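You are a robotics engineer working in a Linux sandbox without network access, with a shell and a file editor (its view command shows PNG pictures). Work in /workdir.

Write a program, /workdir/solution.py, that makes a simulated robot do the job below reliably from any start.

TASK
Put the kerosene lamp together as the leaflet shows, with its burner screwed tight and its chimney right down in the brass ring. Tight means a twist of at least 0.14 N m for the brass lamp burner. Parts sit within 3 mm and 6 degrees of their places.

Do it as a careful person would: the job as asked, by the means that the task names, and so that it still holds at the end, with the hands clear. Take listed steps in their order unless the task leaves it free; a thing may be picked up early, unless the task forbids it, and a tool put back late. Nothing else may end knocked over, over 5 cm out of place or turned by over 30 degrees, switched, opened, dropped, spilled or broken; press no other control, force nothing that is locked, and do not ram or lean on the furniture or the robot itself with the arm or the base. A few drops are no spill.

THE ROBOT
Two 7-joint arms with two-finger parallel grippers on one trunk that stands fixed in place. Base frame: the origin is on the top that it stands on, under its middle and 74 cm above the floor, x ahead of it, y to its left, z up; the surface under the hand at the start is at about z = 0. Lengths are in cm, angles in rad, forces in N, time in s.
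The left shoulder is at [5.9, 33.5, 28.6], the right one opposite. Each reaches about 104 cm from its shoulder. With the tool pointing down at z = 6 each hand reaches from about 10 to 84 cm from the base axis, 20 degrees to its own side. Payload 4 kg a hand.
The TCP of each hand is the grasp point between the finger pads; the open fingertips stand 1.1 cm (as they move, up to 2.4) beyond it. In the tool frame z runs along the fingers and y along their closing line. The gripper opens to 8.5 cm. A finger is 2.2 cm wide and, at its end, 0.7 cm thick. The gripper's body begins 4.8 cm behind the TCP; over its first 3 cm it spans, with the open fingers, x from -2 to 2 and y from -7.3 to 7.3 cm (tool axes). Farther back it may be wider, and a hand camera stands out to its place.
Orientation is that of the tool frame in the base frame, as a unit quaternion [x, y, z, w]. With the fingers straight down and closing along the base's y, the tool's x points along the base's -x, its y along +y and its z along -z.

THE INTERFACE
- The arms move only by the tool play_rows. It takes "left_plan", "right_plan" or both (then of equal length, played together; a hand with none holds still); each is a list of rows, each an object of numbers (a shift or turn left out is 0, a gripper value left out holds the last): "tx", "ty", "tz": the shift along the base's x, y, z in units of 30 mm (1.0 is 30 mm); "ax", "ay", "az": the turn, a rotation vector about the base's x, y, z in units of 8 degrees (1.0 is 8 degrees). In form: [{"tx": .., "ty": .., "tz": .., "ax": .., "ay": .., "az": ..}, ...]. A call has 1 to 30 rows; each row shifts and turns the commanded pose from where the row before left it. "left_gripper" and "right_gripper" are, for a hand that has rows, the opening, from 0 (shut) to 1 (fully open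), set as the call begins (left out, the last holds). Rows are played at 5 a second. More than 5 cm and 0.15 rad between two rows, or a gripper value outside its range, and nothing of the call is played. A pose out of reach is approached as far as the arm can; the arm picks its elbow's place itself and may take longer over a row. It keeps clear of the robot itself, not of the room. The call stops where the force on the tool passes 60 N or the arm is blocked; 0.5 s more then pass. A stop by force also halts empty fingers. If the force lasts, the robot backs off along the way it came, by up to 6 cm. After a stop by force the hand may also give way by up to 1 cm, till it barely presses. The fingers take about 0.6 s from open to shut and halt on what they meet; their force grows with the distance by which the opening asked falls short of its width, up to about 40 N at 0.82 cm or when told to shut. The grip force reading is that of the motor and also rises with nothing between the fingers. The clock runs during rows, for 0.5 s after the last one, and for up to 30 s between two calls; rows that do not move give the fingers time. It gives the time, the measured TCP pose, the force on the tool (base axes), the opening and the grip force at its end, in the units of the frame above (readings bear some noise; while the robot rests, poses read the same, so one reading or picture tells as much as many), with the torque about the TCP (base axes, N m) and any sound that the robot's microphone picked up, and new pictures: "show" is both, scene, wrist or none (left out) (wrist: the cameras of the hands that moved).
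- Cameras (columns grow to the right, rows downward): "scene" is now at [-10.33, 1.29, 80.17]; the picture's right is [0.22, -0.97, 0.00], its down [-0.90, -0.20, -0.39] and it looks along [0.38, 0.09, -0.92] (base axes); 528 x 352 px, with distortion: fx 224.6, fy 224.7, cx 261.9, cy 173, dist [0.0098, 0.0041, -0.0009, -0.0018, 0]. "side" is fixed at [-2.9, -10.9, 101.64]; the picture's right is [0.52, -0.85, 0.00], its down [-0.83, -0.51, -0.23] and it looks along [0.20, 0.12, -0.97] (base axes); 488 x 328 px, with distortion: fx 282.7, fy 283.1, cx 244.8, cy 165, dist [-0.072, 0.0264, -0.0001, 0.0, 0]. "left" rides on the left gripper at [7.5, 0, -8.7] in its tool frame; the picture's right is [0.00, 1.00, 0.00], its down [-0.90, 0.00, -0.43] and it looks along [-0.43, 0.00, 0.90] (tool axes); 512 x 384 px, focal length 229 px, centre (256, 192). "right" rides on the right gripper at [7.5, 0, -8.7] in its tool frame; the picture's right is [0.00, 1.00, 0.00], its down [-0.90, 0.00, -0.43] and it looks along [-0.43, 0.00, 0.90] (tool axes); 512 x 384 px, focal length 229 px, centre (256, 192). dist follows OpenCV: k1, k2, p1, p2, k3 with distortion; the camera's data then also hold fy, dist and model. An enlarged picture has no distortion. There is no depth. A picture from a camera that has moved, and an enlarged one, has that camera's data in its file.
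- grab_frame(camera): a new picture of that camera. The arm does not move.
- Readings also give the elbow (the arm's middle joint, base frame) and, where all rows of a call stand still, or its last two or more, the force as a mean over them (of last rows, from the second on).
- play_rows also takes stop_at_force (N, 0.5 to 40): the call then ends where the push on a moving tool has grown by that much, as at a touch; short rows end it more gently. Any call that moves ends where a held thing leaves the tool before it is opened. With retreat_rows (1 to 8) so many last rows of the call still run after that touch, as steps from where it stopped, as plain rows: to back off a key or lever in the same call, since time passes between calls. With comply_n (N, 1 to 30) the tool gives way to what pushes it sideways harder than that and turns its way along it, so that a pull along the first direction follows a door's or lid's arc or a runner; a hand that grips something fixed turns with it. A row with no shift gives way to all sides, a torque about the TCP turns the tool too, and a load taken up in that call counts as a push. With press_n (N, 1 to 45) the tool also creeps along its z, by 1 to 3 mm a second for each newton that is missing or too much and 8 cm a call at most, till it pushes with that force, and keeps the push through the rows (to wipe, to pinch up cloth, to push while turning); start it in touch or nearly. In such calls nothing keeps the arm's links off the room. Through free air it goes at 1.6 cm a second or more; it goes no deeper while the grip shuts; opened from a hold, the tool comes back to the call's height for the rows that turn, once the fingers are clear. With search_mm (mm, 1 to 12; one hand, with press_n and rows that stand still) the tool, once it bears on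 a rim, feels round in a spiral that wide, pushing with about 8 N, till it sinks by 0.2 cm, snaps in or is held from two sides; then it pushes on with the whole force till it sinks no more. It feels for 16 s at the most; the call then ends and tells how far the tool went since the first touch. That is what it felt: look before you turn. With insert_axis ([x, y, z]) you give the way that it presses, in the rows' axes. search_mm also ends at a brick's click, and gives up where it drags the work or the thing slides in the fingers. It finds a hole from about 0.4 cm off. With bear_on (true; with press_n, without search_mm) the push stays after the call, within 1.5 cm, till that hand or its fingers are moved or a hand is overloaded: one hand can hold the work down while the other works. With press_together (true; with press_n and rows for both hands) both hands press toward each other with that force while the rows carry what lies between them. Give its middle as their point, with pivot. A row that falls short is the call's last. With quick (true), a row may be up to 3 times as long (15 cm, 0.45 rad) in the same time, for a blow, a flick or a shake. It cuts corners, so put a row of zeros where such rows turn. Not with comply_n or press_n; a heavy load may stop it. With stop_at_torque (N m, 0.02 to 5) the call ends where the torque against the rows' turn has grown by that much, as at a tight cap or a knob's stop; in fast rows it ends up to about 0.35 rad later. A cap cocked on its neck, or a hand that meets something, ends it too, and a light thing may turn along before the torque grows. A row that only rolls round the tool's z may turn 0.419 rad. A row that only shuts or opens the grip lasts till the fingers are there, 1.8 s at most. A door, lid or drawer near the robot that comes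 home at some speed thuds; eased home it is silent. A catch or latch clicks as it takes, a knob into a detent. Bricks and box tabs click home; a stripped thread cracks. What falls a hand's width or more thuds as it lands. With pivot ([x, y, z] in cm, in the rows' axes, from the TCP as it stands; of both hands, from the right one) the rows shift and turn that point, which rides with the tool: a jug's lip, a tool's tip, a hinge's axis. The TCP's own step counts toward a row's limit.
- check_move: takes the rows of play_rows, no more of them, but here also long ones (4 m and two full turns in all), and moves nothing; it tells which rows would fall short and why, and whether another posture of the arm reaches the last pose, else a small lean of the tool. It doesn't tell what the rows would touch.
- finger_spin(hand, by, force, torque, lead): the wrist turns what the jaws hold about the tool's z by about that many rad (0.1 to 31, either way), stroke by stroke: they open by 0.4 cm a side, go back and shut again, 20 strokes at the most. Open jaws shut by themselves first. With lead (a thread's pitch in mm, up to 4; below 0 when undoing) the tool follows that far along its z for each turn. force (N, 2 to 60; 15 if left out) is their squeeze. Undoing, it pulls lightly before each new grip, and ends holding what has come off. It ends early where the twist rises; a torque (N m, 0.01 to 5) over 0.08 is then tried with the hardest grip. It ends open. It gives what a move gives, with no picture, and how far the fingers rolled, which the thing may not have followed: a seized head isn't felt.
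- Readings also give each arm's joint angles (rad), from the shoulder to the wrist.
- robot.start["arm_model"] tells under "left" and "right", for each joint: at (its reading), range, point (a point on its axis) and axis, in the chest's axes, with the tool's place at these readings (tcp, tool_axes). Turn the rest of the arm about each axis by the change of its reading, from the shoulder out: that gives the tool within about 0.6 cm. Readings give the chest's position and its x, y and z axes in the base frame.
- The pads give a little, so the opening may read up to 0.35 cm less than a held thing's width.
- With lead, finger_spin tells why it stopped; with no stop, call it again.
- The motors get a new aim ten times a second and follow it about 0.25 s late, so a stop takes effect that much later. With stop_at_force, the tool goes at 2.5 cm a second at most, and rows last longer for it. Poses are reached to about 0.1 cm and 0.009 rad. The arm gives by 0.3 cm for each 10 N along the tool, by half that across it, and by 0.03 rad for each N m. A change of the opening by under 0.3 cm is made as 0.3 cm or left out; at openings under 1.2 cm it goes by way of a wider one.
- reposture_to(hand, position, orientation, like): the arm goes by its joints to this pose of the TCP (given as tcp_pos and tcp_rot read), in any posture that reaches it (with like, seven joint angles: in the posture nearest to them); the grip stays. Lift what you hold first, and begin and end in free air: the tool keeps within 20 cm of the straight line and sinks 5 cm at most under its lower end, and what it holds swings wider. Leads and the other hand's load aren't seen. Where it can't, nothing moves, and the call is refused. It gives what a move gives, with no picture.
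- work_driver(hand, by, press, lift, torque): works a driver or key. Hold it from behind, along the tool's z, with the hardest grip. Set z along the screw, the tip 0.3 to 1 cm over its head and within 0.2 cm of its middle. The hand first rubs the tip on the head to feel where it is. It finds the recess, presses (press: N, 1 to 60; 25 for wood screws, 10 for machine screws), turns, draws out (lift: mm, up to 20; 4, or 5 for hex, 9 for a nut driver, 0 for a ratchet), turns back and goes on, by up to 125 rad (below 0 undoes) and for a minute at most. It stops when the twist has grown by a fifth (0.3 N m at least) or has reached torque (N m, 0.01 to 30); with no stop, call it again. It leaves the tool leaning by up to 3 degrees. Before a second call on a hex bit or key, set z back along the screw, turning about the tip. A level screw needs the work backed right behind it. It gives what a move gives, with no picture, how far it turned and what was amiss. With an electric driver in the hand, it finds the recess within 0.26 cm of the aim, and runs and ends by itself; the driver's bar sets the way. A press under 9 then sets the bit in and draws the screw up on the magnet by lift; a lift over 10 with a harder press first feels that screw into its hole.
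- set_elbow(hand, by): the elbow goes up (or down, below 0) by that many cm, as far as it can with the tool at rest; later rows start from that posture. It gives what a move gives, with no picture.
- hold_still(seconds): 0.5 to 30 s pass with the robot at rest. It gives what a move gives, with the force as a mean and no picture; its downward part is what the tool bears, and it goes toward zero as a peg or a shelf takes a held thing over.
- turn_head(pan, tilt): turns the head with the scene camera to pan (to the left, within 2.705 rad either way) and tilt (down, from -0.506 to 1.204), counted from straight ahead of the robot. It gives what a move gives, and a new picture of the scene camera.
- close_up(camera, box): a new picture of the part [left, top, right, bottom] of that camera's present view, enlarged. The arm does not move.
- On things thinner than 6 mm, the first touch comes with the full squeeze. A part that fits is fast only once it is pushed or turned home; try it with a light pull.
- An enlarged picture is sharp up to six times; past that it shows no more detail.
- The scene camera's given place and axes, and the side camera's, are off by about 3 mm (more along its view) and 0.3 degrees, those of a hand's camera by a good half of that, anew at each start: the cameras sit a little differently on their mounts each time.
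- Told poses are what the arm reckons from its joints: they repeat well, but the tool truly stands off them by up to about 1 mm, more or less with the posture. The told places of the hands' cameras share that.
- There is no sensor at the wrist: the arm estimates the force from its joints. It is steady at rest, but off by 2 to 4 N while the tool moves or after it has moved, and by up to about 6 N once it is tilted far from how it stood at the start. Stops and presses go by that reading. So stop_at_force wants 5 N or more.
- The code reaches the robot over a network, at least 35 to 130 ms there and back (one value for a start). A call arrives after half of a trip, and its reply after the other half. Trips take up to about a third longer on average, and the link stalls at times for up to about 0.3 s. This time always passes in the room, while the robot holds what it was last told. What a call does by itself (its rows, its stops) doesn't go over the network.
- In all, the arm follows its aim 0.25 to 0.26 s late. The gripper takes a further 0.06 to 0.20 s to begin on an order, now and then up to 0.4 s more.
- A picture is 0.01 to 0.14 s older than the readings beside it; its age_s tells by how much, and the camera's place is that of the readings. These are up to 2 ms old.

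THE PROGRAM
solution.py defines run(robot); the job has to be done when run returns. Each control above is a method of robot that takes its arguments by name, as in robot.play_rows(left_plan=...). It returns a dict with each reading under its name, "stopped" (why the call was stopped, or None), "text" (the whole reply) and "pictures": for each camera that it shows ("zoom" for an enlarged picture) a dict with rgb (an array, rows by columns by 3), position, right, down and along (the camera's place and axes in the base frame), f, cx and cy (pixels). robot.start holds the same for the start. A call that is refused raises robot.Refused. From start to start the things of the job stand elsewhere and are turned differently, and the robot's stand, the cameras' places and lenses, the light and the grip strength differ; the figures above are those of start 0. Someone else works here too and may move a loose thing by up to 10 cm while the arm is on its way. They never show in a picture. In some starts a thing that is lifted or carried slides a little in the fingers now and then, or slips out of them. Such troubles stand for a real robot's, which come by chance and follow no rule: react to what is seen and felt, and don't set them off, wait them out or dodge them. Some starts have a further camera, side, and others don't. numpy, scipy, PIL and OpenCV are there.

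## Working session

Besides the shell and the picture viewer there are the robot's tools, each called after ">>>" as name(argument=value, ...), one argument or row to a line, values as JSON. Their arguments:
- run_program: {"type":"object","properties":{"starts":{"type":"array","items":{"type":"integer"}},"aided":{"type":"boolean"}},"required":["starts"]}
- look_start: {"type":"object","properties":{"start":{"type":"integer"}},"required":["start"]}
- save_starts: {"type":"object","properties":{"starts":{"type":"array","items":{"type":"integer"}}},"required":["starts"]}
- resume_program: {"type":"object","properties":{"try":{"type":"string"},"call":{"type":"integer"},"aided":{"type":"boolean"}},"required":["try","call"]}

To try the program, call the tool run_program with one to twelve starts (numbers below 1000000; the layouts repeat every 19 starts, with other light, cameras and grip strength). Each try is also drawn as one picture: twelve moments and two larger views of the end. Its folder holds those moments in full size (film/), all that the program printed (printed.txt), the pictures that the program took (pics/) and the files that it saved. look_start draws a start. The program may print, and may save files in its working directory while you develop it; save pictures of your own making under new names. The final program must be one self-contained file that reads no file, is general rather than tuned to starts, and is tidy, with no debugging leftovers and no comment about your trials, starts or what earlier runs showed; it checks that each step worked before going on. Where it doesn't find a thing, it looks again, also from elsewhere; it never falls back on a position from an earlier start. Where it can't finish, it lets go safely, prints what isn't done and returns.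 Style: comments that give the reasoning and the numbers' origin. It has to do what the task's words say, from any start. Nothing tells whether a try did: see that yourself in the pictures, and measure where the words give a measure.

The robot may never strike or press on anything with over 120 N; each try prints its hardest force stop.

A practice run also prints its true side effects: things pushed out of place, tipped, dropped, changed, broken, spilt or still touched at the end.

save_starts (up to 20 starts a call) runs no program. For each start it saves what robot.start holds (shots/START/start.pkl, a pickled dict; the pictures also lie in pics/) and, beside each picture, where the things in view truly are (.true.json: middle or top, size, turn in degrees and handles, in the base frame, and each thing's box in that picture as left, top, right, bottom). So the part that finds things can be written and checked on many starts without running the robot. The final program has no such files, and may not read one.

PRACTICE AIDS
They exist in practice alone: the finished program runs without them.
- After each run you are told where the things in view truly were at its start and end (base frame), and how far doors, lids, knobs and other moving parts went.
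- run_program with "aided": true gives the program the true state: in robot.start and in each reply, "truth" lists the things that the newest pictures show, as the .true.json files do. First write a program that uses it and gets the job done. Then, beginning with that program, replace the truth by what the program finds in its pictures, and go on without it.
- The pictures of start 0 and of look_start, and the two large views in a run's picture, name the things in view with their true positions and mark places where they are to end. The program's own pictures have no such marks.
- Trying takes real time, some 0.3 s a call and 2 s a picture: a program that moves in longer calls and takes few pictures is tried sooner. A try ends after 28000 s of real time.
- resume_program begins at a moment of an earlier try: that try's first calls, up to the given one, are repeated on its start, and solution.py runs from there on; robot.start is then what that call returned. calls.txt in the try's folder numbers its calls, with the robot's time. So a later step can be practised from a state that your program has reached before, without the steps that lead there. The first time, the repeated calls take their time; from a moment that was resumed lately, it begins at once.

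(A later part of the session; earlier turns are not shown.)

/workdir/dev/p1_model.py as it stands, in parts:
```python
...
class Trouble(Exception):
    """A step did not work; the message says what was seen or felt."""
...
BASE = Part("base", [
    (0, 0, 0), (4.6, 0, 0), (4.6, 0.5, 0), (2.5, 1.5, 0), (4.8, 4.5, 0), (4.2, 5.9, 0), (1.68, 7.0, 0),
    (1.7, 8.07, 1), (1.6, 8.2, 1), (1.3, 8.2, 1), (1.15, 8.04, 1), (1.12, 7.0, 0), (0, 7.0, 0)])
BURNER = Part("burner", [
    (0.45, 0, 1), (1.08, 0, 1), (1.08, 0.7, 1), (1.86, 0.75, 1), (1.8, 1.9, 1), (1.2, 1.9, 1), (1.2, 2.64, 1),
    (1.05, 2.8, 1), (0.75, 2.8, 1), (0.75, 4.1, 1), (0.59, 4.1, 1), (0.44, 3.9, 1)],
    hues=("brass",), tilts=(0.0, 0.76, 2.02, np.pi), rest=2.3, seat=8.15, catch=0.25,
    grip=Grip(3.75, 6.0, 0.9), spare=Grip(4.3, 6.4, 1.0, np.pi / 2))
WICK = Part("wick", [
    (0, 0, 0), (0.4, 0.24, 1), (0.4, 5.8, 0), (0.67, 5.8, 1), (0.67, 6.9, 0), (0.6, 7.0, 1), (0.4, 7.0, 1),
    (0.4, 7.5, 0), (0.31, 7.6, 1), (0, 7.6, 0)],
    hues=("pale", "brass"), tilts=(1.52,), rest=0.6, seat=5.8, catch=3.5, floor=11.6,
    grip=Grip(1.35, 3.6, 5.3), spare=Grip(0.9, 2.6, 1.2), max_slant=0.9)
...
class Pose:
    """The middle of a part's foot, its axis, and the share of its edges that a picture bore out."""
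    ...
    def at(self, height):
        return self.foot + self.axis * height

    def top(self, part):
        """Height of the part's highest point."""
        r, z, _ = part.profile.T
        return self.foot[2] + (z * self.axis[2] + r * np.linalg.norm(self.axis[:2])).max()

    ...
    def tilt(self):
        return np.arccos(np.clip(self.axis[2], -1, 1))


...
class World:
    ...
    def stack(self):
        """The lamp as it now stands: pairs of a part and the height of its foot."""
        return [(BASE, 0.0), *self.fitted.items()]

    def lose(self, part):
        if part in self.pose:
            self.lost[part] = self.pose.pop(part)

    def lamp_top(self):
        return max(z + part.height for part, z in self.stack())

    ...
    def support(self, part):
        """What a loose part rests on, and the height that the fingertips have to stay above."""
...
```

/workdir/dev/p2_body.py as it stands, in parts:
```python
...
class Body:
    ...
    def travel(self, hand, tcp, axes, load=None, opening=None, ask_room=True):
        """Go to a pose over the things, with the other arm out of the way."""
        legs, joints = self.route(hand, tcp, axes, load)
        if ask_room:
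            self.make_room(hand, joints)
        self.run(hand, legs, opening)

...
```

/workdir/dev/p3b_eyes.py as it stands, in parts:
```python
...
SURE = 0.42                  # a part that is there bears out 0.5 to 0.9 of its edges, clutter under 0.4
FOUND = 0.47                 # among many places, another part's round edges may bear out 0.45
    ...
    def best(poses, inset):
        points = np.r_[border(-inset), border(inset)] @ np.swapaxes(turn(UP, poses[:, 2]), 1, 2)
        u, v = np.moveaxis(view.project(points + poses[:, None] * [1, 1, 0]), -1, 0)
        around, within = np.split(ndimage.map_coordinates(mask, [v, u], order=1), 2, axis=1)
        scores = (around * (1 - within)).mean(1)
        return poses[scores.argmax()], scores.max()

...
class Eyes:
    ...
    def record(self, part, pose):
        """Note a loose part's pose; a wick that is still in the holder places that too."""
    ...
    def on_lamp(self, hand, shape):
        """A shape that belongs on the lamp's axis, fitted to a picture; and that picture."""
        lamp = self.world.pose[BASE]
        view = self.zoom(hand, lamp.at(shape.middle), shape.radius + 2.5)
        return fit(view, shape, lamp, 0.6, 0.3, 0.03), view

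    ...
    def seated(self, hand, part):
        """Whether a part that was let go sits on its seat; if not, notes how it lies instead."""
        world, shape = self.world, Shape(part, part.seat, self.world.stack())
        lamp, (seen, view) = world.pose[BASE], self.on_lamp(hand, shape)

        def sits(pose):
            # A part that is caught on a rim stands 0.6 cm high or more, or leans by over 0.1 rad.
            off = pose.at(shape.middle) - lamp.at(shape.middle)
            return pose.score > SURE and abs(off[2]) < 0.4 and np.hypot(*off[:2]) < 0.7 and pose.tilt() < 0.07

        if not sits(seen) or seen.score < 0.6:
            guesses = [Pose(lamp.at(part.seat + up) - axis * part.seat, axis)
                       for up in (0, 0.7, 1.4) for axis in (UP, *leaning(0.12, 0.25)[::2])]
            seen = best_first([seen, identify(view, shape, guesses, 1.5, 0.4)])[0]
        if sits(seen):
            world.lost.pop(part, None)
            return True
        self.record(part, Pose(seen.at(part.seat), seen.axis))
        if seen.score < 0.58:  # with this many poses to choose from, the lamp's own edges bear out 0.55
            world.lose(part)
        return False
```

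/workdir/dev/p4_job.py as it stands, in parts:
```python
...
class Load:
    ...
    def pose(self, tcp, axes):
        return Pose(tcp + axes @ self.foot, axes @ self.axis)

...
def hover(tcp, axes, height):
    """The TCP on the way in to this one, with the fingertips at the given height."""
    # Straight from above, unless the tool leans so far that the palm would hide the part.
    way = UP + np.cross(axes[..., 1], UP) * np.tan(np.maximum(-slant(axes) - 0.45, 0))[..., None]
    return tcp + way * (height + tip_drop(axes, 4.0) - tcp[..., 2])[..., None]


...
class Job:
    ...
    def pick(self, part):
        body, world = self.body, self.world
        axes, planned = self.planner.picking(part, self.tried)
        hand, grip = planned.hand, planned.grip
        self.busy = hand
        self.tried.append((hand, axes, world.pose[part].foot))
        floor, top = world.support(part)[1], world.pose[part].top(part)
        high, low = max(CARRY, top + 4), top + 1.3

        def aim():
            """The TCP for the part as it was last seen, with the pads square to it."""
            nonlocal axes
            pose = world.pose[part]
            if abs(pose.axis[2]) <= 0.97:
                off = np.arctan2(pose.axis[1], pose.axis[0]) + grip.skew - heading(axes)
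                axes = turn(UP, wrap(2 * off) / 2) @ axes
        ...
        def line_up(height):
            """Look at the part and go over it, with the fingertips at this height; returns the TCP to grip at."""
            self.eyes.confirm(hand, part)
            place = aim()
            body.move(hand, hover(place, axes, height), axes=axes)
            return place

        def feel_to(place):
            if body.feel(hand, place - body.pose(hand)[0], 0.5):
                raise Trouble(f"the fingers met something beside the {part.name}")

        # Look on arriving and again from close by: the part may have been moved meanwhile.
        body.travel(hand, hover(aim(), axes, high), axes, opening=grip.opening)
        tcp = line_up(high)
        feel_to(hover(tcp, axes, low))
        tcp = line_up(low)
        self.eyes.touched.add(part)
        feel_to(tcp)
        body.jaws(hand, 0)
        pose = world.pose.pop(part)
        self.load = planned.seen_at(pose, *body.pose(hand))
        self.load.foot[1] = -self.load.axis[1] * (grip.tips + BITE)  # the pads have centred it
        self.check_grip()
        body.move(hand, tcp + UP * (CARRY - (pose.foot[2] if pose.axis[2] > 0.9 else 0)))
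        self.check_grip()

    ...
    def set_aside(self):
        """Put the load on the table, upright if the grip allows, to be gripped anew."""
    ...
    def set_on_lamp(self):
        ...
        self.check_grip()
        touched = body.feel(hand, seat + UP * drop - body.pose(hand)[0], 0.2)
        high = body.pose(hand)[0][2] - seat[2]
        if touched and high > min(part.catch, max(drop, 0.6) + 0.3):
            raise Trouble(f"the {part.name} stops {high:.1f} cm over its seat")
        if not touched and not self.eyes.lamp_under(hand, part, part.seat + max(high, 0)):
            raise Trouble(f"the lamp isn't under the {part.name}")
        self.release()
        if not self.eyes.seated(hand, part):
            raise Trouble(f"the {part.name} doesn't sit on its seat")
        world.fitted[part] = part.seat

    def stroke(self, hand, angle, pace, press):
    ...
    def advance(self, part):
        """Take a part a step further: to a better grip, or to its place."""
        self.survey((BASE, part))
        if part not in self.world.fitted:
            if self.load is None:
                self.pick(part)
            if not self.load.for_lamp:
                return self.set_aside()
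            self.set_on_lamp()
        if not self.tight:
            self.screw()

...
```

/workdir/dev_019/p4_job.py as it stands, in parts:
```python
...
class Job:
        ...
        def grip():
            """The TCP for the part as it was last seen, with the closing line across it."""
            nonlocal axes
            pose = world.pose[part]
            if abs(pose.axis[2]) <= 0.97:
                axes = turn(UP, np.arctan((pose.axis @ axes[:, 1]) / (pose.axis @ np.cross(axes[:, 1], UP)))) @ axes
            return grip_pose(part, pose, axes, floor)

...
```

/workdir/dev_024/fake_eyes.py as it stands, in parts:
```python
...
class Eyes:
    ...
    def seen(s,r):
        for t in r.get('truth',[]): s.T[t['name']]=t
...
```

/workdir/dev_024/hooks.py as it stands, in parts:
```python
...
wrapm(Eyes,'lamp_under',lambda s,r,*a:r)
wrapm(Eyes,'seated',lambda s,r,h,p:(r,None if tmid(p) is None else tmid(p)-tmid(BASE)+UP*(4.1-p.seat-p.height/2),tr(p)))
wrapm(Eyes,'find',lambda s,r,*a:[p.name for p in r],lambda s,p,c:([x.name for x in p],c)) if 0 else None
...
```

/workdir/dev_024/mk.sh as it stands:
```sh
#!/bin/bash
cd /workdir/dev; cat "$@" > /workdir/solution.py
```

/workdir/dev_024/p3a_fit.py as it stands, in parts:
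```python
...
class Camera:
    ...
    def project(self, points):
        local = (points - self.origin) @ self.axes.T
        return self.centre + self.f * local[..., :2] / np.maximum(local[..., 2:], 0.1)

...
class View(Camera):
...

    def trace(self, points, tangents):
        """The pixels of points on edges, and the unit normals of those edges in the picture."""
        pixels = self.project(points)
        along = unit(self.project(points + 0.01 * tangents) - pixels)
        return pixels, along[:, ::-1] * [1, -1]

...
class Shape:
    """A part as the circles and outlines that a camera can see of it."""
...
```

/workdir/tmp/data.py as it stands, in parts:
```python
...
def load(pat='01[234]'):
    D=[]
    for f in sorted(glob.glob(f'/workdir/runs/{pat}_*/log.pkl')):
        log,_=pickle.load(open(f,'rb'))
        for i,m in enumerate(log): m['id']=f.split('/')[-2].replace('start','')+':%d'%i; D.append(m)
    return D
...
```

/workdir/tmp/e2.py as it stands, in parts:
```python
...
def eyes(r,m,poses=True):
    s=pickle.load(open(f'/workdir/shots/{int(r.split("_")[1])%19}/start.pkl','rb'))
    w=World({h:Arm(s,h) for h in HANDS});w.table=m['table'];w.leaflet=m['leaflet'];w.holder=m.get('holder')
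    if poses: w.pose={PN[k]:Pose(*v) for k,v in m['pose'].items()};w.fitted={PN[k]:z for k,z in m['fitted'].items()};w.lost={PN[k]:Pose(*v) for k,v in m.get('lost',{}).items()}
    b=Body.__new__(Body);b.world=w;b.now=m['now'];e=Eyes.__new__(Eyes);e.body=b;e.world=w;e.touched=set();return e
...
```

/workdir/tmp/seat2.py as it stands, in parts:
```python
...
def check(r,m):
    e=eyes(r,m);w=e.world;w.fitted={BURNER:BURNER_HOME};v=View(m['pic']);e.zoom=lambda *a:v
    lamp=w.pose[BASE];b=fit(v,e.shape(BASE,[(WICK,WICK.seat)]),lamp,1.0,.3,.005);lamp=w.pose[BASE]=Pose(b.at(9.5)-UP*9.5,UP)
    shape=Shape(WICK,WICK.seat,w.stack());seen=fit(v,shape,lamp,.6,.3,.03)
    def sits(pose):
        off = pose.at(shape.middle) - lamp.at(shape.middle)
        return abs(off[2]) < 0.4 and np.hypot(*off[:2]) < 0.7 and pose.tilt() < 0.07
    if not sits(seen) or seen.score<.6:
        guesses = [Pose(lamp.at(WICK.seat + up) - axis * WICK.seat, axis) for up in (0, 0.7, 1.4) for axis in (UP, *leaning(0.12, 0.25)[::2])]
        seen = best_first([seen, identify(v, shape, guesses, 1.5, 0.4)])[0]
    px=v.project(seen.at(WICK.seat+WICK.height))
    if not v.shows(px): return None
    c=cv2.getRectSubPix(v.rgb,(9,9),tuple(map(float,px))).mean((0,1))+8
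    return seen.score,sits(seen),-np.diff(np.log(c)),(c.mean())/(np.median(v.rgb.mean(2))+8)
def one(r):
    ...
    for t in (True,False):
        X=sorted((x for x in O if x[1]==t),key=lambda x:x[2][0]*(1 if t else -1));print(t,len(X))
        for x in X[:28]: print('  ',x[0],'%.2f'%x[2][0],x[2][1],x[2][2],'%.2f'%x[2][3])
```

```bash
cd /workdir; python3 - <<'E'
p='dev/p3b_eyes.py';s=open(p).read()
def rep(a,b):
    global s
    assert s.count(a)==1,a
    s=s.replace(a,b)
rep("""            return pose.score > SURE and abs(off[2]) < 0.4 and np.hypot(*off[:2]) < 0.7 and pose.tilt() < 0.07
""","""            placed = pose.score > FOUND and abs(off[2]) < 0.4 and np.hypot(*off[:2]) < 0.7 and pose.tilt() < 0.07
            # The burner's own edges may pass for the small wick, but not for its white tip.
            return placed and (part is not WICK or view.whiteness(pose.at(part.seat + part.height)) > 1.4)
""")
open(p,'w').write(s)
p='dev/p3a_fit.py';s=open(p).read()
rep('''    def trace(self, points''','''    def whiteness(self, point):
        """The weakest colour at a point, over the picture's median: 2 for white, under 1 for brass."""
        around = cv2.getRectSubPix(self.rgb, (9, 9), self.project(point).tolist())
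        return around.mean((0, 1)).min() / np.median(self.rgb)

    def trace(self, points''')
open(p,'w').write(s)
E
cd tmp; sed -i 's|(c.mean())/(np.median(v.rgb.mean(2))+8)|v.whiteness(seen.at(WICK.seat+WICK.height))|; s|key=lambda x:x\[2\]\[0\]|key=lambda x:x[2][3]|; s|X\[:28\]|X[:6]|' seat2.py; python3 seat2.py; cut -c1-200 ../runs/025_start26/trace.txt | sed -n '/UPSET (.sloppy., .ring/,/picking -> (.dome/p' | head -60
```

```text
True 27
   024_24:47 0.73 True [0.06 0.1 ] 1.98
   025_24:47 0.76 True [0.06 0.1 ] 2.03
   022_31:40 0.87 True [0.02 0.06] 2.05
   022_24:39 0.74 True [0.05 0.1 ] 2.07
   022_23:39 0.80 True [0.03 0.08] 2.08
   024_34:61 0.84 True [0.02 0.08] 2.10
False 114
   022_22:40 0.44 False [0.02 0.08] 1.91
   022_22:39 0.41 False [0.08 0.23] 1.83
   024_24:31 0.40 False [-0.03  0.09] 1.70
   024_27:50 0.42 False [-0.05  0.09] 1.67
   025_24:30 0.42 False [-0.03  0.08] 1.63
   024_28:41 0.46 False [0.09 0.44] 1.62
169 281.5 p55    UPSET ('sloppy', 'ring')
169 281.5 p55      by [-0.48 -0.02  0.  ] 1.6
172 284.5 p55    release ('tcp', array([28.41, 26.34, 12.81]), 'foot', array([28.27, 26.42, 10.52]), 'F', [0.4, -2.6, 0.9])
175 286.9 p56     on_lamp -> base 0.38 foot [28.67 26.84 -0.12] tilt 0.5 ERR [-0.27  0.43 -0.12] ttilt 0
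175 286.9 p56    seated -> (False, array([-0.42, -0.08,  0.45]), [('ring', [28.5, 26.3, 10.8], 18, 4.0)])
175 286.9 p56    TROUBLE in set_on_lamp the ring doesn't sit on its seat
175 286.9 p56   withdraw 
176 289.2 p56    park ('left',)
177 294.8 p56    picking -> ('ring', 'right', 'yaw -3.00 lean 0.00', True, '')
181 305.6 p57     examine -> right ring 0.42 foot [28.95 26.56  9.19] tilt 18.3 ERR [-0.35  0.12 -0.31] ttilt 0 guess 0.00
181 305.6 p57     TROUBLE in confirm the ring isn't where it was
181 305.6 p57   withdraw 
182 307.2 p57    park ('right',)
184 314.7 p57    park ('right', np.float64(-0.0))
186 315.7 p58    examine -> scene ring 0.50 foot [29.13 26.32  9.74] tilt 18.1 ERR [-0.16 -0.15  0.25] ttilt 0 guess 0.00
192 315.7 p64    tiles -> ('scene', 6)
193 315.7 p65    examine -> scene ring 0.19 foot [38.73 47.83  0.03] tilt 0.9 ERR [ 9.72 21.42 -9.42] ttilt 0 guess 0.35
193 315.7 p65    picking -> ('ring', 'left', 'yaw -2.92 lean 0.00', True, '')
195 321.7 p66     examine -> left ring 0.44 foot [29.03 26.25  9.15] tilt 17.3 ERR [-0.24 -0.21 -0.34] ttilt 0 guess 0.50
198 324.7 p67     examine -> left ring 0.41 foot [28.94 26.24  9.13] tilt 16.1 ERR [-0.32 -0.21 -0.36] ttilt 0 guess 0.44
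198 324.7 p67     TROUBLE in confirm the ring isn't where it was
198 324.7 p67   withdraw 
199 326.5 p67    park ('left',)
200 329.0 p67    park ('left', np.float64(0.0))
202 330.0 p68    examine -> left ring 0.35 foot [29.04 26.32  9.13] tilt 16.9 ERR [-0.23 -0.15 -0.36] ttilt 0 guess 0.44
208 330.0 p74    tiles -> ('left', 6)
209 330.0 p75    examine -> left ring 0.19 foot [36.47 46.8   0.07] tilt 1.4 ERR [ 7.49 20.38 -9.38] ttilt 0 guess 0.42
210 330.0 p76    examine -> left ring 0.10 foot [36.87 38.21  0.  ] tilt 0.7 ERR [ 7.86 11.81 -9.45] ttilt 0 guess 0.33
211 330.0 p77    examine -> scene ring 0.49 foot [29.46 26.56  9.18] tilt 17.8 ERR [ 0.18  0.08 -0.31] ttilt 0 guess 0.44
217 330.0 p83    tiles -> ('scene', 6)
218 330.0 p84    examine -> scene ring 0.20 foot [38.73 47.83  0.03] tilt 0.9 ERR [ 9.72 21.42 -9.42] ttilt 0 guess 0.36
218 330.0 p84    picking -> ('ring', 'right', 'yaw 0.26 lean 0.00', True, '')
222 346.0 p85     examine -> right ring 0.54 foot [28.99 26.56  9.51] tilt 16.3 ERR [-0.27  0.09  0.02] ttilt 0 guess 0.49
225 349.0 p86     examine -> right ring 0.48 foot [29.32 26.58  9.04] tilt 17.1 ERR [ 0.06  0.07 -0.45] ttilt 0 guess 0.54
229 356.1 p86   pick -> ('gap', 5.64)
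231 358.9 p87    held -> ring 0.75 foot [34.06 24.08 15.77] tilt 16.7 ERR [-0.08  0.08 -0.12] ttilt 17 off [-0.36  0.18  0.31] gap 5.64
231 358.9 p87    TROUBLE in set_on_lamp the ring has swung in the fingers
231 358.9 p87   withdraw 
232 361.1 p87    park ('right',)
238 379.3 p88    held -> ring 0.79 foot [24.34 26.49 15.49] tilt 0.1 ERR [-0.16  0.09 -0.06] ttilt 0 off [-0.13  0.08  0.1 ] gap 5.64
239 379.3 p89     examine -> right base 0.63 foot [28.93 26.55  0.09] tilt 0.0 ERR [0.   0.17 0.09] ttilt 0 guess 0.69
241 387.9 p89    stopped: stopped in row 29 (right hand): the force on the tool changed by as much as was asked; the
241 387.9 p89    release ('tcp', array([28.93, 26.46, 11.3 ]), 'foot', array([28.89, 26.51,  9.33]), 'F', [0.4, -0.9, 2.2])
244 390.4 p90     on_lamp -> base 0.82 foot [28.95 26.57 -0.14] tilt 0.1 ERR [ 0.02  0.18 -0.14] ttilt 0
244 390.4 p90    seated -> (True, array([0.08, 0.02, 0.05]), [('ring', [29.0, 26.4, 10.4], 0, 165.0)])
244 390.4 p90    picking -> ('dome', 'right', 'yaw -1.83 lean 0.00', True, '')
```

```bash
cd /workdir; python3 - <<'E'
def rep(a,b):
    global s
    assert s.count(a)==1,a
    s=s.replace(a,b)
p='dev/p3b_eyes.py';s=open(p).read()
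rep('''        """Whether a part that was let go sits on its seat; if not, notes how it lies instead."""
        world, shape = self.world, Shape(part, part.seat, self.world.stack())
        lamp, (seen, view) = world.pose[BASE], self.on_lamp(hand, shape)
''','''        """Whether a part sits on its seat, and the pose near there at which it is seen best."""
        shape = Shape(part, part.seat, self.world.stack())
        lamp, (seen, view) = self.world.pose[BASE], self.on_lamp(hand, shape)
''')
rep('''        if sits(seen):
            world.lost.pop(part, None)
            return True
        self.record(part, Pose(seen.at(part.seat), seen.axis))
        if seen.score < 0.58:  # with this many poses to choose from, the lamp's own edges bear out 0.55
            world.lose(part)
        return False
''','''        return sits(seen), replace(seen, foot=seen.at(part.seat))
''')
open(p,'w').write(s)
p='dev/p1_model.py';s=open(p).read()
rep('''    def lamp_top(self):
''','''    def mount(self, part):
        self.lose(part)
        self.lost.pop(part)
        self.fitted[part] = part.seat

    def lamp_top(self):
''')
open(p,'w').write(s)
p='dev/p4_job.py';s=open(p).read()
rep('''        if not self.eyes.seated(hand, part):
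            raise Trouble(f"the {part.name} doesn't sit on its seat")
        world.fitted[part] = part.seat
''','''        sits, seen = self.eyes.seated(hand, part)
        if not sits:
            self.eyes.record(part, seen)
            if seen.score < 0.58:  # with so many poses to choose from, the lamp's own edges bear out 0.55
                world.lose(part)
            raise Trouble(f"the {part.name} doesn't sit on its seat")
        world.mount(part)
''')
rep('''        floor, top = world.support(part)[1], world.pose[part].top(part)
''','''        (support, floor), top = world.support(part), world.pose[part].top(part)
''')
rep('''        # Look on arriving and again from close by: the part may have been moved meanwhile.
        body.travel(hand, hover(aim(), axes, high), axes, opening=grip.opening)
        tcp = line_up(high)
''','''        body.travel(hand, hover(aim(), axes, high), axes, opening=grip.opening)
        # What lay on the lamp may have slid home by itself. Only a burner may still be askew in its thread.
        if support is BASE and part is not BURNER and self.eyes.seated(hand, part)[0]:
            return world.mount(part)
        # Look on arriving and again from close by: the part may have been moved meanwhile.
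        tcp = line_up(high)
''')
rep('''        if part not in self.world.fitted:
            if self.load is None:
                self.pick(part)
            if not self.load.for_lamp:
                return self.set_aside()
            self.set_on_lamp()
''','''        if part not in self.world.fitted and not self.load:
            self.pick(part)
        if self.load and not self.load.for_lamp:
            return self.set_aside()
        if self.load:
            self.set_on_lamp()
''')
open(p,'w').write(s)
p='dev/hooks.py';s=open(p).read()
rep("lambda s,r,h,p:(r,None if","lambda s,r,h,p:(r[0],'%.2f'%r[1].score,None if")
open(p,'w').write(s)
E
sed -n '/def pick(self/,/def measure_load/p' dev/p4_job.py
```

```text
    def pick(self, part):
        body, world = self.body, self.world
        axes, planned = self.planner.picking(part, self.tried)
        hand, grip = planned.hand, planned.grip
        self.busy = hand
        self.tried.append((hand, axes, world.pose[part].foot))
        (support, floor), top = world.support(part), world.pose[part].top(part)
        high, low = max(CARRY, top + 4), top + 1.3

        def aim():
            """The TCP for the part as it was last seen, with the pads square to it."""
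            nonlocal axes
            pose = world.pose[part]
            if abs(pose.axis[2]) <= 0.97:
                off = np.arctan2(pose.axis[1], pose.axis[0]) + grip.skew - heading(axes)
                axes = turn(UP, wrap(2 * off) / 2) @ axes
            return grip_pose(grip, pose, axes, floor)

        def line_up(height):
            """Look at the part and go over it, with the fingertips at this height; returns the TCP to grip at."""
            self.eyes.confirm(hand, part)
            place = aim()
            body.move(hand, hover(place, axes, height), axes=axes)
            return place

        def feel_to(place):
            if body.feel(hand, place - body.pose(hand)[0], 0.5):
                raise Trouble(f"the fingers met something beside the {part.name}")

        body.travel(hand, hover(aim(), axes, high), axes, opening=grip.opening)
        # What lay on the lamp may have slid home by itself. Only a burner may still be askew in its thread.
        if support is BASE and part is not BURNER and self.eyes.seated(hand, part)[0]:
            return world.mount(part)
        # Look on arriving and again from close by: the part may have been moved meanwhile.
        tcp = line_up(high)
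        feel_to(hover(tcp, axes, low))
        tcp = line_up(low)
        self.eyes.touched.add(part)
        feel_to(tcp)
        body.jaws(hand, 0)
        pose = world.pose.pop(part)
        self.load = planned.seen_at(pose, *body.pose(hand))
        self.load.foot[1] = -self.load.axis[1] * (grip.tips + BITE)  # the pads have centred it
        self.check_grip()
        body.move(hand, tcp + UP * (CARRY - (pose.foot[2] if pose.axis[2] > 0.9 else 0)))
        self.check_grip()

    def measure_load(self):
```

```bash
cd /workdir; echo "SEED=5" > dev/cfg.py; dev/mk.sh p1_model.py p2_body.py p3a_fit.py p3b_eyes.py p4_job.py hooks.py cfg.py upsets.py; python3 -c "import solution"; cat > tmp/judge.py <<'E'
"""Reads the end truth that a run printed (pasted text on stdin or log.pkl) and checks the measures."""
import sys,pickle,glob,numpy as np
Z={'brass lamp burner':9.6,'lamp wick':9.6,'brass chimney ring':10.4,'steel flame dome':11.3,'glass lamp chimney':16.7}
for d in sorted(glob.glob(f'/workdir/runs/{sys.argv[1]}_*')):
    _,calls=pickle.load(open(d+'/log.pkl','rb'));T={};F={}
    for c,a,r in calls:
        for t in r.get('truth',[]): T[t['name']]=t;F.setdefault(t['name'],t)
    b=T['green lamp base'];ax=np.array(b['centre'][:2])+1.7*np.array([np.cos(np.radians(b['yaw'])),np.sin(np.radians(b['yaw']))])
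    bad=[n for n,z in Z.items() if np.linalg.norm(T[n]['centre'][:2]-ax)>.3 or abs(T[n]['centre'][2]-z)>.15 or T[n]['tilt']>6]
    print(d[-11:],'OK' if not bad else bad,'base turn',(b['yaw']-F['green lamp base']['yaw']+180)%360-180,'rel',(T['brass lamp burner']['yaw']-b['yaw']+180)%360-180)
E
python3 tmp/judge.py 025
```

```text
025_start23 OK base turn -7.0 rel -157.0
025_start24 OK base turn -2.0 rel -45.0
025_start26 OK base turn -6.0 rel -141.0
025_start32 ['lamp wick'] base turn -10.0 rel -132.0
```

>>> run_program(
  starts=[19,22,25,26,28,30,31,32,33,35,36,37],
  aided=true,
)

```text
start 19: the program ran to its end; ended at 818 s after 510 calls; force stops 0; side effects: none; picture: runs/026_start19/film.png
truly, at the start (base frame, cm): green lamp base middle [21.5, 14.2, 4.1], turned -50.0 degrees; lamp wick middle [21.9, 30.0, 4.4], turned -98.0 degrees; brass chimney ring middle [18.8, -3.0, 1.0], turned -40.0 degrees; steel flame dome middle [0.7, 24.2, 1.6], turned -175.0 degrees; glass lamp chimney middle [16.2, -22.7, 7.0], turned 48.0 degrees; brass lamp burner middle [22.7, 36.0, 4.4], turned -98.0 degrees; leaflet middle [48.2, 8.0, 13.3], turned -86.0 degrees; wooden parts holder middle [22.3, 33.0, 1.5], turned -98.0 degrees
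truly, at the end (base frame, cm): green lamp base middle [23.5, 12.0, 4.1], turned -64.0 degrees; lamp wick middle [24.2, 10.5, 9.6], turned -65.0 degrees; brass chimney ring middle [24.2, 10.5, 10.4], turned -39.0 degrees; steel flame dome middle [24.2, 10.5, 11.3], turned -131.0 degrees; glass lamp chimney middle [24.2, 10.6, 16.7], turned 48.0 degrees; brass lamp burner middle [24.2, 10.5, 9.6], turned 174.0 degrees; leaflet middle [48.2, 8.0, 13.3], turned -86.0 degrees; wooden parts holder middle [22.3, 33.0, 1.5], turned -98.0 degrees
upsets [('base', 'screw'), ('holder', 'burner'), ('sloppy', 'wick'), ('sloppy', 'burner')]
burner: the burner isn't where it was
burner: the burner doesn't sit on its seat
burner: the base isn't where it was
burner: the base isn't where it was
burner: the burner turns and turns without getting tight
ring: the ring isn't where it was
dome: the right hand stopped on its way: out of reach
dome: the right hand stopped on its way: out of reach
dome: the left hand stopped on its way: out of reach
The lamp is put together, and its burner is tight.
twists [-0.03, 0.2, 0.22, 0.12, 0.09, 0.11, 0.02, 0.03, 0.08, 0.1, 0.03, 0.01, 0.06, 0.01, -0.02, -0.04, 0.05, -0.12, 0.01, -0.04, 0.0, -0.01, -0.1, -0.07, -0.06, -0.06, -0.07, -0.05, -0.09, -0.13, -0.07, -0.09, -0.06, -0.15, 0.17, 0.26] t 818.4 cpu 23

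start 22: the program ran to its end; ended at 405 s after 283 calls; force stops 0; side effects: none; picture: runs/026_start22/film.png
truly, at the start (base frame, cm): green lamp base middle [20.8, -1.9, 4.1], turned 7.0 degrees; lamp wick middle [17.3, 22.3, 4.4], turned -90.0 degrees; brass chimney ring middle [41.1, -14.2, 1.0], turned 57.0 degrees; steel flame dome middle [8.5, -2.8, 1.6], turned 65.0 degrees; glass lamp chimney middle [17.9, -18.4, 7.0], turned 70.0 degrees; brass lamp burner middle [17.2, 28.3, 4.4], turned -90.0 degrees; leaflet middle [41.3, 14.7, 13.3], turned -95.0 degrees
truly, at the end (base frame, cm): green lamp base middle [20.9, -1.9, 4.1], turned 5.0 degrees; lamp wick middle [22.5, -1.8, 9.6], turned -132.0 degrees; brass chimney ring middle [22.6, -1.7, 10.4], turned 57.0 degrees; steel flame dome middle [22.6, -1.7, 11.3], turned 66.0 degrees; glass lamp chimney middle [22.6, -1.7, 16.7], turned 70.0 degrees; brass lamp burner middle [22.6, -1.7, 9.6], turned -91.0 degrees; leaflet middle [41.3, 14.7, 13.3], turned -95.0 degrees
upsets [('base', 'screw'), ('holder', 'wick'), ('sloppy', 'wick'), ('sloppy', 'ring')]
burner: the base isn't where it was
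wick: the wick isn't where it was
ring: the ring doesn't sit on its seat
The lamp is put together, and its burner is tight.
twists [0.06, 0.18, 0.27] t 404.6 cpu 17

start 25: the program ran to its end; ended at 366 s after 231 calls; force stops 0; side effects: none; picture: runs/026_start25/film.png
truly, at the start (base frame, cm): green lamp base middle [13.4, 12.4, 4.1], turned -111.0 degrees; lamp wick middle [26.5, 31.9, 4.4], turned -101.0 degrees; brass chimney ring middle [26.5, -10.4, 1.0], turned -73.0 degrees; steel flame dome middle [26.3, 21.9, 1.6], turned -173.0 degrees; glass lamp chimney middle [22.3, -28.1, 7.0], turned -144.0 degrees; brass lamp burner middle [27.7, 37.7, 4.4], turned -101.0 degrees; leaflet middle [47.3, 12.1, 13.3], turned -91.0 degrees
truly, at the end (base frame, cm): green lamp base middle [13.5, 12.8, 4.1], turned -121.0 degrees; lamp wick middle [12.6, 11.3, 9.6], turned -90.0 degrees; brass chimney ring middle [12.6, 11.3, 10.4], turned -118.0 degrees; steel flame dome middle [12.5, 11.3, 11.3], turned 176.0 degrees; glass lamp chimney middle [12.6, 11.3, 16.7], turned -144.0 degrees; brass lamp burner middle [12.6, 11.4, 9.6], turned 126.0 degrees; leaflet middle [47.3, 12.1, 13.3], turned -91.0 degrees; wooden parts holder middle [27.2, 34.7, 1.5], turned -102.0 degrees
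upsets [('base', 'ring'), ('holder', 'wick'), ('sloppy', 'dome'), ('sloppy', 'burner')]
wick: the wick isn't where it was
ring: the base isn't where it was
The lamp is put together, and its burner is tight.
twists [0.01, 0.1, 0.19, 0.25] t 366.3 cpu 12

start 26: the program ran to its end; ended at 515 s after 308 calls; force stops 0; side effects: none; picture: runs/026_start26/film.png
truly, at the start (base frame, cm): green lamp base middle [27.9, 24.8, 4.1], turned 50.0 degrees; lamp wick middle [36.1, 40.2, 4.4], turned -97.0 degrees; brass chimney ring middle [7.2, -14.2, 1.0], turned 77.0 degrees; steel flame dome middle [18.6, 12.1, 1.6], turned 126.0 degrees; glass lamp chimney middle [28.7, -23.9, 7.0], turned 118.0 degrees; brass lamp burner middle [36.8, 46.1, 4.4], turned -97.0 degrees; leaflet middle [51.4, 10.2, 13.3], turned -102.0 degrees; wooden parts holder middle [36.5, 43.2, 1.5], turned -97.0 degrees
truly, at the end (base frame, cm): green lamp base middle [27.9, 24.7, 4.1], turned 50.0 degrees; lamp wick middle [29.0, 26.0, 9.6], turned -90.0 degrees; brass chimney ring middle [28.9, 26.1, 10.4], turned 140.0 degrees; steel flame dome middle [29.0, 26.0, 11.3], turned 119.0 degrees; glass lamp chimney middle [29.0, 26.0, 16.7], turned 111.0 degrees; brass lamp burner middle [28.9, 26.0, 9.6], turned 142.0 degrees; leaflet middle [51.4, 10.2, 13.3], turned -102.0 degrees; wooden parts holder middle [36.5, 43.2, 1.5], turned -97.0 degrees
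upsets [('base', 'screw'), ('holder', 'burner'), ('sloppy', 'wick'), ('sloppy', 'burner')]
burner: the burner isn't where it was
burner: the burner doesn't sit on its seat
burner: the burner has swung in the fingers
burner: the base isn't where it was
ring: the left hand stopped on its way: stopped in row 4 (left hand): the held thing left the tool; the commanded pose is now the measured one
dome: the dome isn't where it was
chimney: the right hand stopped on its way: stopped in row 5 (right hand): the held thing left the tool; the commanded pose is now the measured one
The lamp is put together, and its burner is tight.
twists [0.04, 0.19, 0.21, 0.18, 0.16, 0.21] t 515.2 cpu 21

start 28: the program ran to its end; ended at 408 s after 254 calls; force stops 0; side effects: none; picture: runs/026_start28/film.png
truly, at the start (base frame, cm): green lamp base middle [21.5, -12.0, 4.1], turned -62.0 degrees; lamp wick middle [28.8, 25.5, 4.4], turned -70.0 degrees; brass chimney ring middle [21.7, -27.3, 1.0], turned -38.0 degrees; steel flame dome middle [24.7, 5.9, 1.6], turned -154.0 degrees; glass lamp chimney middle [22.4, -44.6, 7.0], turned 148.0 degrees; brass lamp burner middle [26.8, 31.1, 4.4], turned -70.0 degrees; leaflet middle [44.5, -13.4, 13.3], turned -92.0 degrees
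truly, at the end (base frame, cm): green lamp base middle [21.8, -12.3, 4.1], turned -72.0 degrees; lamp wick middle [22.3, -14.0, 9.6], turned -60.0 degrees; brass chimney ring middle [22.2, -13.9, 10.4], turned -42.0 degrees; steel flame dome middle [22.2, -13.9, 11.3], turned -149.0 degrees; glass lamp chimney middle [22.2, -14.0, 16.7], turned 180.0 degrees; brass lamp burner middle [22.3, -13.9, 9.6], turned -23.0 degrees; leaflet middle [44.5, -13.4, 13.3], turned -92.0 degrees; wooden parts holder middle [27.8, 28.3, 1.5], turned -70.0 degrees
upsets [('base', 'chimney'), ('holder', 'burner'), ('sloppy', 'burner'), ('sloppy', 'dome')]
burner: the burner isn't where it was
chimney: the base isn't where it was
The lamp is put together, and its burner is tight.
twists [0.01, 0.13, -0.11, 0.2, 0.28] t 407.6 cpu 17

start 30: the program ran to its end; ended at 594 s after 392 calls; force stops 0; side effects: none; picture: runs/026_start30/film.png
truly, at the start (base frame, cm): green lamp base middle [24.8, 12.1, 4.1], turned -180.0 degrees; lamp wick middle [27.1, 49.0, 4.4], turned -94.0 degrees; brass chimney ring middle [10.5, 7.8, 1.0], turned -119.0 degrees; steel flame dome middle [36.0, 64.7, 1.6], turned -57.0 degrees; glass lamp chimney middle [21.7, -8.6, 7.0], turned 26.0 degrees; brass lamp burner middle [27.5, 55.0, 4.4], turned -94.0 degrees; wooden parts holder middle [27.3, 52.0, 1.5], turned -94.0 degrees; leaflet middle [49.3, 30.8, 13.3], turned -89.0 degrees
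truly, at the end (base frame, cm): green lamp base middle [24.5, 11.8, 4.1], turned 163.0 degrees; lamp wick middle [23.0, 12.3, 9.6], turned -91.0 degrees; brass chimney ring middle [22.9, 12.3, 10.4], turned -124.0 degrees; steel flame dome middle [22.9, 12.3, 11.3], turned -61.0 degrees; glass lamp chimney middle [22.9, 12.3, 16.7], turned 139.0 degrees; brass lamp burner middle [22.9, 12.3, 9.6], turned -95.0 degrees; leaflet middle [49.3, 30.8, 13.3], turned -89.0 degrees
upsets [('base', 'screw'), ('holder', 'burner'), ('sloppy', 'burner'), ('sloppy', 'ring')]
burner: the burner isn't where it was
burner: the burner doesn't sit on its seat
burner: the base isn't where it was
ring: the ring isn't where it was
chimney: the right hand stopped on its way: stopped in row 6 (right hand): the held thing left the tool; the commanded pose is now the measured one
chimney: the left hand stopped on its way: stopped in row 7 (left hand): the held thing left the tool; the commanded pose is now the measured one
The lamp is put together, and its burner is tight.
twists [0.08, 0.22, 0.2, 0.11, -0.02, 0.07, -0.02, 0.01, -0.07, -0.01, 0.01, 0.04, 0.06, 0.1, 0.24, 0.29] t 593.6 cpu 28

start 31: the program ran to its end; ended at 345 s after 219 calls; force stops 0; side effects: none; picture: runs/026_start31/film.png
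truly, at the start (base frame, cm): green lamp base middle [16.6, 8.7, 4.1], turned 22.0 degrees; lamp wick middle [18.9, 35.2, 4.4], turned -125.0 degrees; brass chimney ring middle [20.4, -5.7, 1.0], turned 39.0 degrees; steel flame dome middle [30.8, 38.9, 1.6], turned -116.0 degrees; glass lamp chimney middle [15.4, -19.0, 7.0], turned 21.0 degrees; brass lamp burner middle [22.3, 40.2, 4.4], turned -125.0 degrees; leaflet middle [50.5, 9.3, 13.3], turned -82.0 degrees
truly, at the end (base frame, cm): green lamp base middle [16.4, 8.5, 4.1], turned 12.0 degrees; lamp wick middle [18.0, 8.9, 9.6], turned -142.0 degrees; brass chimney ring middle [18.1, 8.8, 10.4], turned 39.0 degrees; steel flame dome middle [18.1, 8.8, 11.3], turned -118.0 degrees; glass lamp chimney middle [18.1, 8.9, 16.7], turned 21.0 degrees; brass lamp burner middle [18.1, 8.9, 9.6], turned -150.0 degrees; leaflet middle [50.5, 9.3, 13.3], turned -82.0 degrees
upsets [('base', 'wick'), ('holder', 'wick'), ('sloppy', 'wick'), ('sloppy', 'dome')]
wick: the wick isn't where it was
wick: the base isn't where it was
The lamp is put together, and its burner is tight.
twists [0.03, 0.13, 0.27, 0.26] t 344.8 cpu 11

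start 32: the program ran to its end; ended at 342 s after 220 calls; force stops 0; side effects: none; picture: runs/026_start32/film.png
truly, at the start (base frame, cm): green lamp base middle [21.9, -0.8, 4.1], turned 10.0 degrees; lamp wick middle [25.1, 22.6, 4.4], turned -123.0 degrees; brass chimney ring middle [9.2, -22.9, 1.0], turned -25.0 degrees; steel flame dome middle [35.8, 2.9, 1.6], turned 113.0 degrees; glass lamp chimney middle [25.1, -29.5, 7.0], turned 11.0 degrees; brass lamp burner middle [28.3, 27.6, 4.4], turned -123.0 degrees; leaflet middle [53.8, 6.1, 13.3], turned -80.0 degrees
truly, at the end (base frame, cm): green lamp base middle [21.9, -0.4, 4.1], turned -1.0 degrees; lamp wick middle [23.6, -0.4, 9.6], turned -121.0 degrees; brass chimney ring middle [23.6, -0.4, 10.4], turned -24.0 degrees; steel flame dome middle [23.6, -0.5, 11.3], turned 107.0 degrees; glass lamp chimney middle [23.7, -0.5, 16.7], turned 11.0 degrees; brass lamp burner middle [23.6, -0.4, 9.6], turned -131.0 degrees; wooden parts holder middle [26.7, 25.1, 1.5], turned -123.0 degrees
upsets [('base', 'dome'), ('holder', 'wick'), ('sloppy', 'dome'), ('sloppy', 'burner')]
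wick: the wick isn't where it was
dome: the base isn't where it was
The lamp is put together, and its burner is tight.
twists [0.07, 0.13, 0.25, 0.4] t 342.1 cpu 11

start 33: the program ran to its end; ended at 590 s after 335 calls; force stops 0; side effects: none; picture: runs/026_start33/film.png
truly, at the start (base frame, cm): green lamp base middle [19.8, 21.7, 4.1], turned 80.0 degrees; lamp wick middle [27.8, 40.7, 4.4], turned -105.0 degrees; brass chimney ring middle [23.5, -5.9, 1.0], turned 179.0 degrees; steel flame dome middle [29.9, 7.6, 1.6], turned -67.0 degrees; glass lamp chimney middle [12.9, -19.1, 7.0], turned 117.0 degrees; brass lamp burner middle [29.4, 46.5, 4.4], turned -105.0 degrees; leaflet middle [50.6, -1.4, 13.3], turned -76.0 degrees; wooden parts holder middle [28.6, 43.6, 1.5], turned -105.0 degrees
truly, at the end (base frame, cm): green lamp base middle [19.8, 21.8, 4.1], turned 79.0 degrees; lamp wick middle [20.2, 23.5, 9.6], turned -112.0 degrees; brass chimney ring middle [20.1, 23.5, 10.4], turned -72.0 degrees; steel flame dome middle [20.0, 23.5, 11.3], turned -48.0 degrees; glass lamp chimney middle [20.2, 23.4, 16.7], turned 102.0 degrees; brass lamp burner middle [20.1, 23.5, 9.6], turned 164.0 degrees; wooden parts holder middle [28.6, 43.6, 1.5], turned -105.0 degrees
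upsets [('base', 'dome'), ('holder', 'wick'), ('sloppy', 'chimney'), ('sloppy', 'ring')]
wick: the wick isn't where it was
ring: the ring doesn't sit on its seat
dome: the base isn't where it was
chimney: the left hand stopped on its way: stopped in row 7 (left hand): the held thing left the tool; the commanded pose is now the measured one
chimney: the chimney doesn't sit on its seat
chimney: the chimney lies 5.9 cm and 0.9 rad off how it seemed
The lamp is put together, and its burner is tight.
twists [0.02, 0.01, 0.15, 0.33] t 589.5 cpu 26

start 35: the program ran to its end; ended at 432 s after 256 calls; force stops 0; side effects: none; picture: runs/026_start35/film.png
truly, at the start (base frame, cm): green lamp base middle [18.3, 7.9, 4.1], turned 141.0 degrees; lamp wick middle [18.6, 27.3, 4.4], turned -79.0 degrees; brass chimney ring middle [24.5, -24.8, 1.0], turned 107.0 degrees; steel flame dome middle [28.7, -16.3, 1.6], turned 75.0 degrees; glass lamp chimney middle [20.5, -39.8, 7.0], turned 59.0 degrees; brass lamp burner middle [17.5, 33.2, 4.4], turned -79.0 degrees; leaflet middle [52.5, -6.7, 13.3], turned -95.0 degrees
truly, at the end (base frame, cm): green lamp base middle [18.2, 8.4, 4.1], turned 139.0 degrees; lamp wick middle [16.8, 9.5, 9.6], turned -97.0 degrees; brass chimney ring middle [16.9, 9.5, 10.4], turned 108.0 degrees; steel flame dome middle [16.8, 9.5, 11.3], turned 23.0 degrees; glass lamp chimney middle [17.0, 9.5, 16.7], turned 89.0 degrees; brass lamp burner middle [16.9, 9.5, 9.6], turned -92.0 degrees; leaflet middle [52.5, -6.7, 13.3], turned -95.0 degrees
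upsets [('base', 'chimney'), ('holder', 'burner'), ('sloppy', 'wick'), ('sloppy', 'burner')]
burner: the burner isn't where it was
burner: the burner doesn't sit on its seat
dome: the dome isn't where it was
chimney: the base isn't where it was
The lamp is put together, and its burner is tight.
twists [0.11, 0.26, 0.26] t 431.9 cpu 14

start 36: the program ran to its end; ended at 396 s after 237 calls; force stops 0; side effects: none; picture: runs/026_start36/film.png
truly, at the start (base frame, cm): green lamp base middle [39.6, -24.9, 4.1], turned -28.0 degrees; lamp wick middle [9.9, -12.3, 4.4], turned -7.0 degrees; brass chimney ring middle [24.4, -34.2, 1.0], turned 22.0 degrees; steel flame dome middle [24.8, -17.2, 1.6], turned -39.0 degrees; glass lamp chimney middle [34.4, -50.5, 7.0], turned -119.0 degrees; brass lamp burner middle [4.0, -11.6, 4.4], turned -7.0 degrees; leaflet middle [49.6, -2.8, 13.3], turned -54.0 degrees
truly, at the end (base frame, cm): green lamp base middle [39.2, -24.4, 4.1], turned -41.0 degrees; lamp wick middle [40.5, -25.6, 9.6], turned 5.0 degrees; brass chimney ring middle [40.5, -25.5, 10.4], turned 23.0 degrees; steel flame dome middle [40.5, -25.5, 11.3], turned -41.0 degrees; glass lamp chimney middle [40.5, -25.6, 16.7], turned -118.0 degrees; brass lamp burner middle [40.5, -25.6, 9.6], turned 87.0 degrees
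upsets [('base', 'burner'), ('holder', 'wick'), ('sloppy', 'burner'), ('sloppy', 'chimney')]
burner: the base isn't where it was
wick: the wick isn't where it was
The lamp is put together, and its burner is tight.
twists [0.04, 0.14, 0.15, -0.02, 0.05, 0.21, 0.36] t 395.9 cpu 10

start 37: the program ran to its end; ended at 170 s after 126 calls; force stops 0; side effects: none; picture: runs/026_start37/film.png
truly, at the start (base frame, cm): green lamp base middle [25.5, 14.0, 4.1], turned -99.0 degrees; lamp wick middle [12.7, 15.5, 4.4], turned -93.0 degrees; brass chimney ring middle [21.9, 1.2, 1.0], turned -2.0 degrees; steel flame dome middle [30.8, -10.2, 1.6], turned -153.0 degrees; glass lamp chimney middle [30.4, -27.3, 7.0], turned 155.0 degrees; brass lamp burner middle [13.0, 21.5, 4.4], turned -93.0 degrees; leaflet middle [51.4, -3.4, 13.3], turned -98.0 degrees
truly, at the end (base frame, cm): green lamp base middle [25.5, 13.8, 4.1], turned -99.0 degrees; lamp wick middle [12.7, 15.6, 4.4], turned -93.0 degrees; brass chimney ring middle [21.9, 1.2, 1.0], turned -2.0 degrees; steel flame dome middle [30.8, -10.2, 1.6], turned -153.0 degrees; glass lamp chimney middle [30.4, -27.3, 7.0], turned 155.0 degrees; brass lamp burner middle [25.2, 12.2, 10.0], turned -83.0 degrees
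upsets [('base', 'chimney'), ('holder', 'wick'), ('sloppy', 'wick'), ('sloppy', 'burner')]
burner: the burner doesn't sit on its seat
burner: the burner isn't where it was
burner: the burner isn't where it was
burner: the burner isn't where it was
burner: the burner isn't where it was
burner: the burner isn't where it was
giving up on the burner
Not done: burner, wick, ring, dome, chimney
twists [] t 169.8 cpu 19
```

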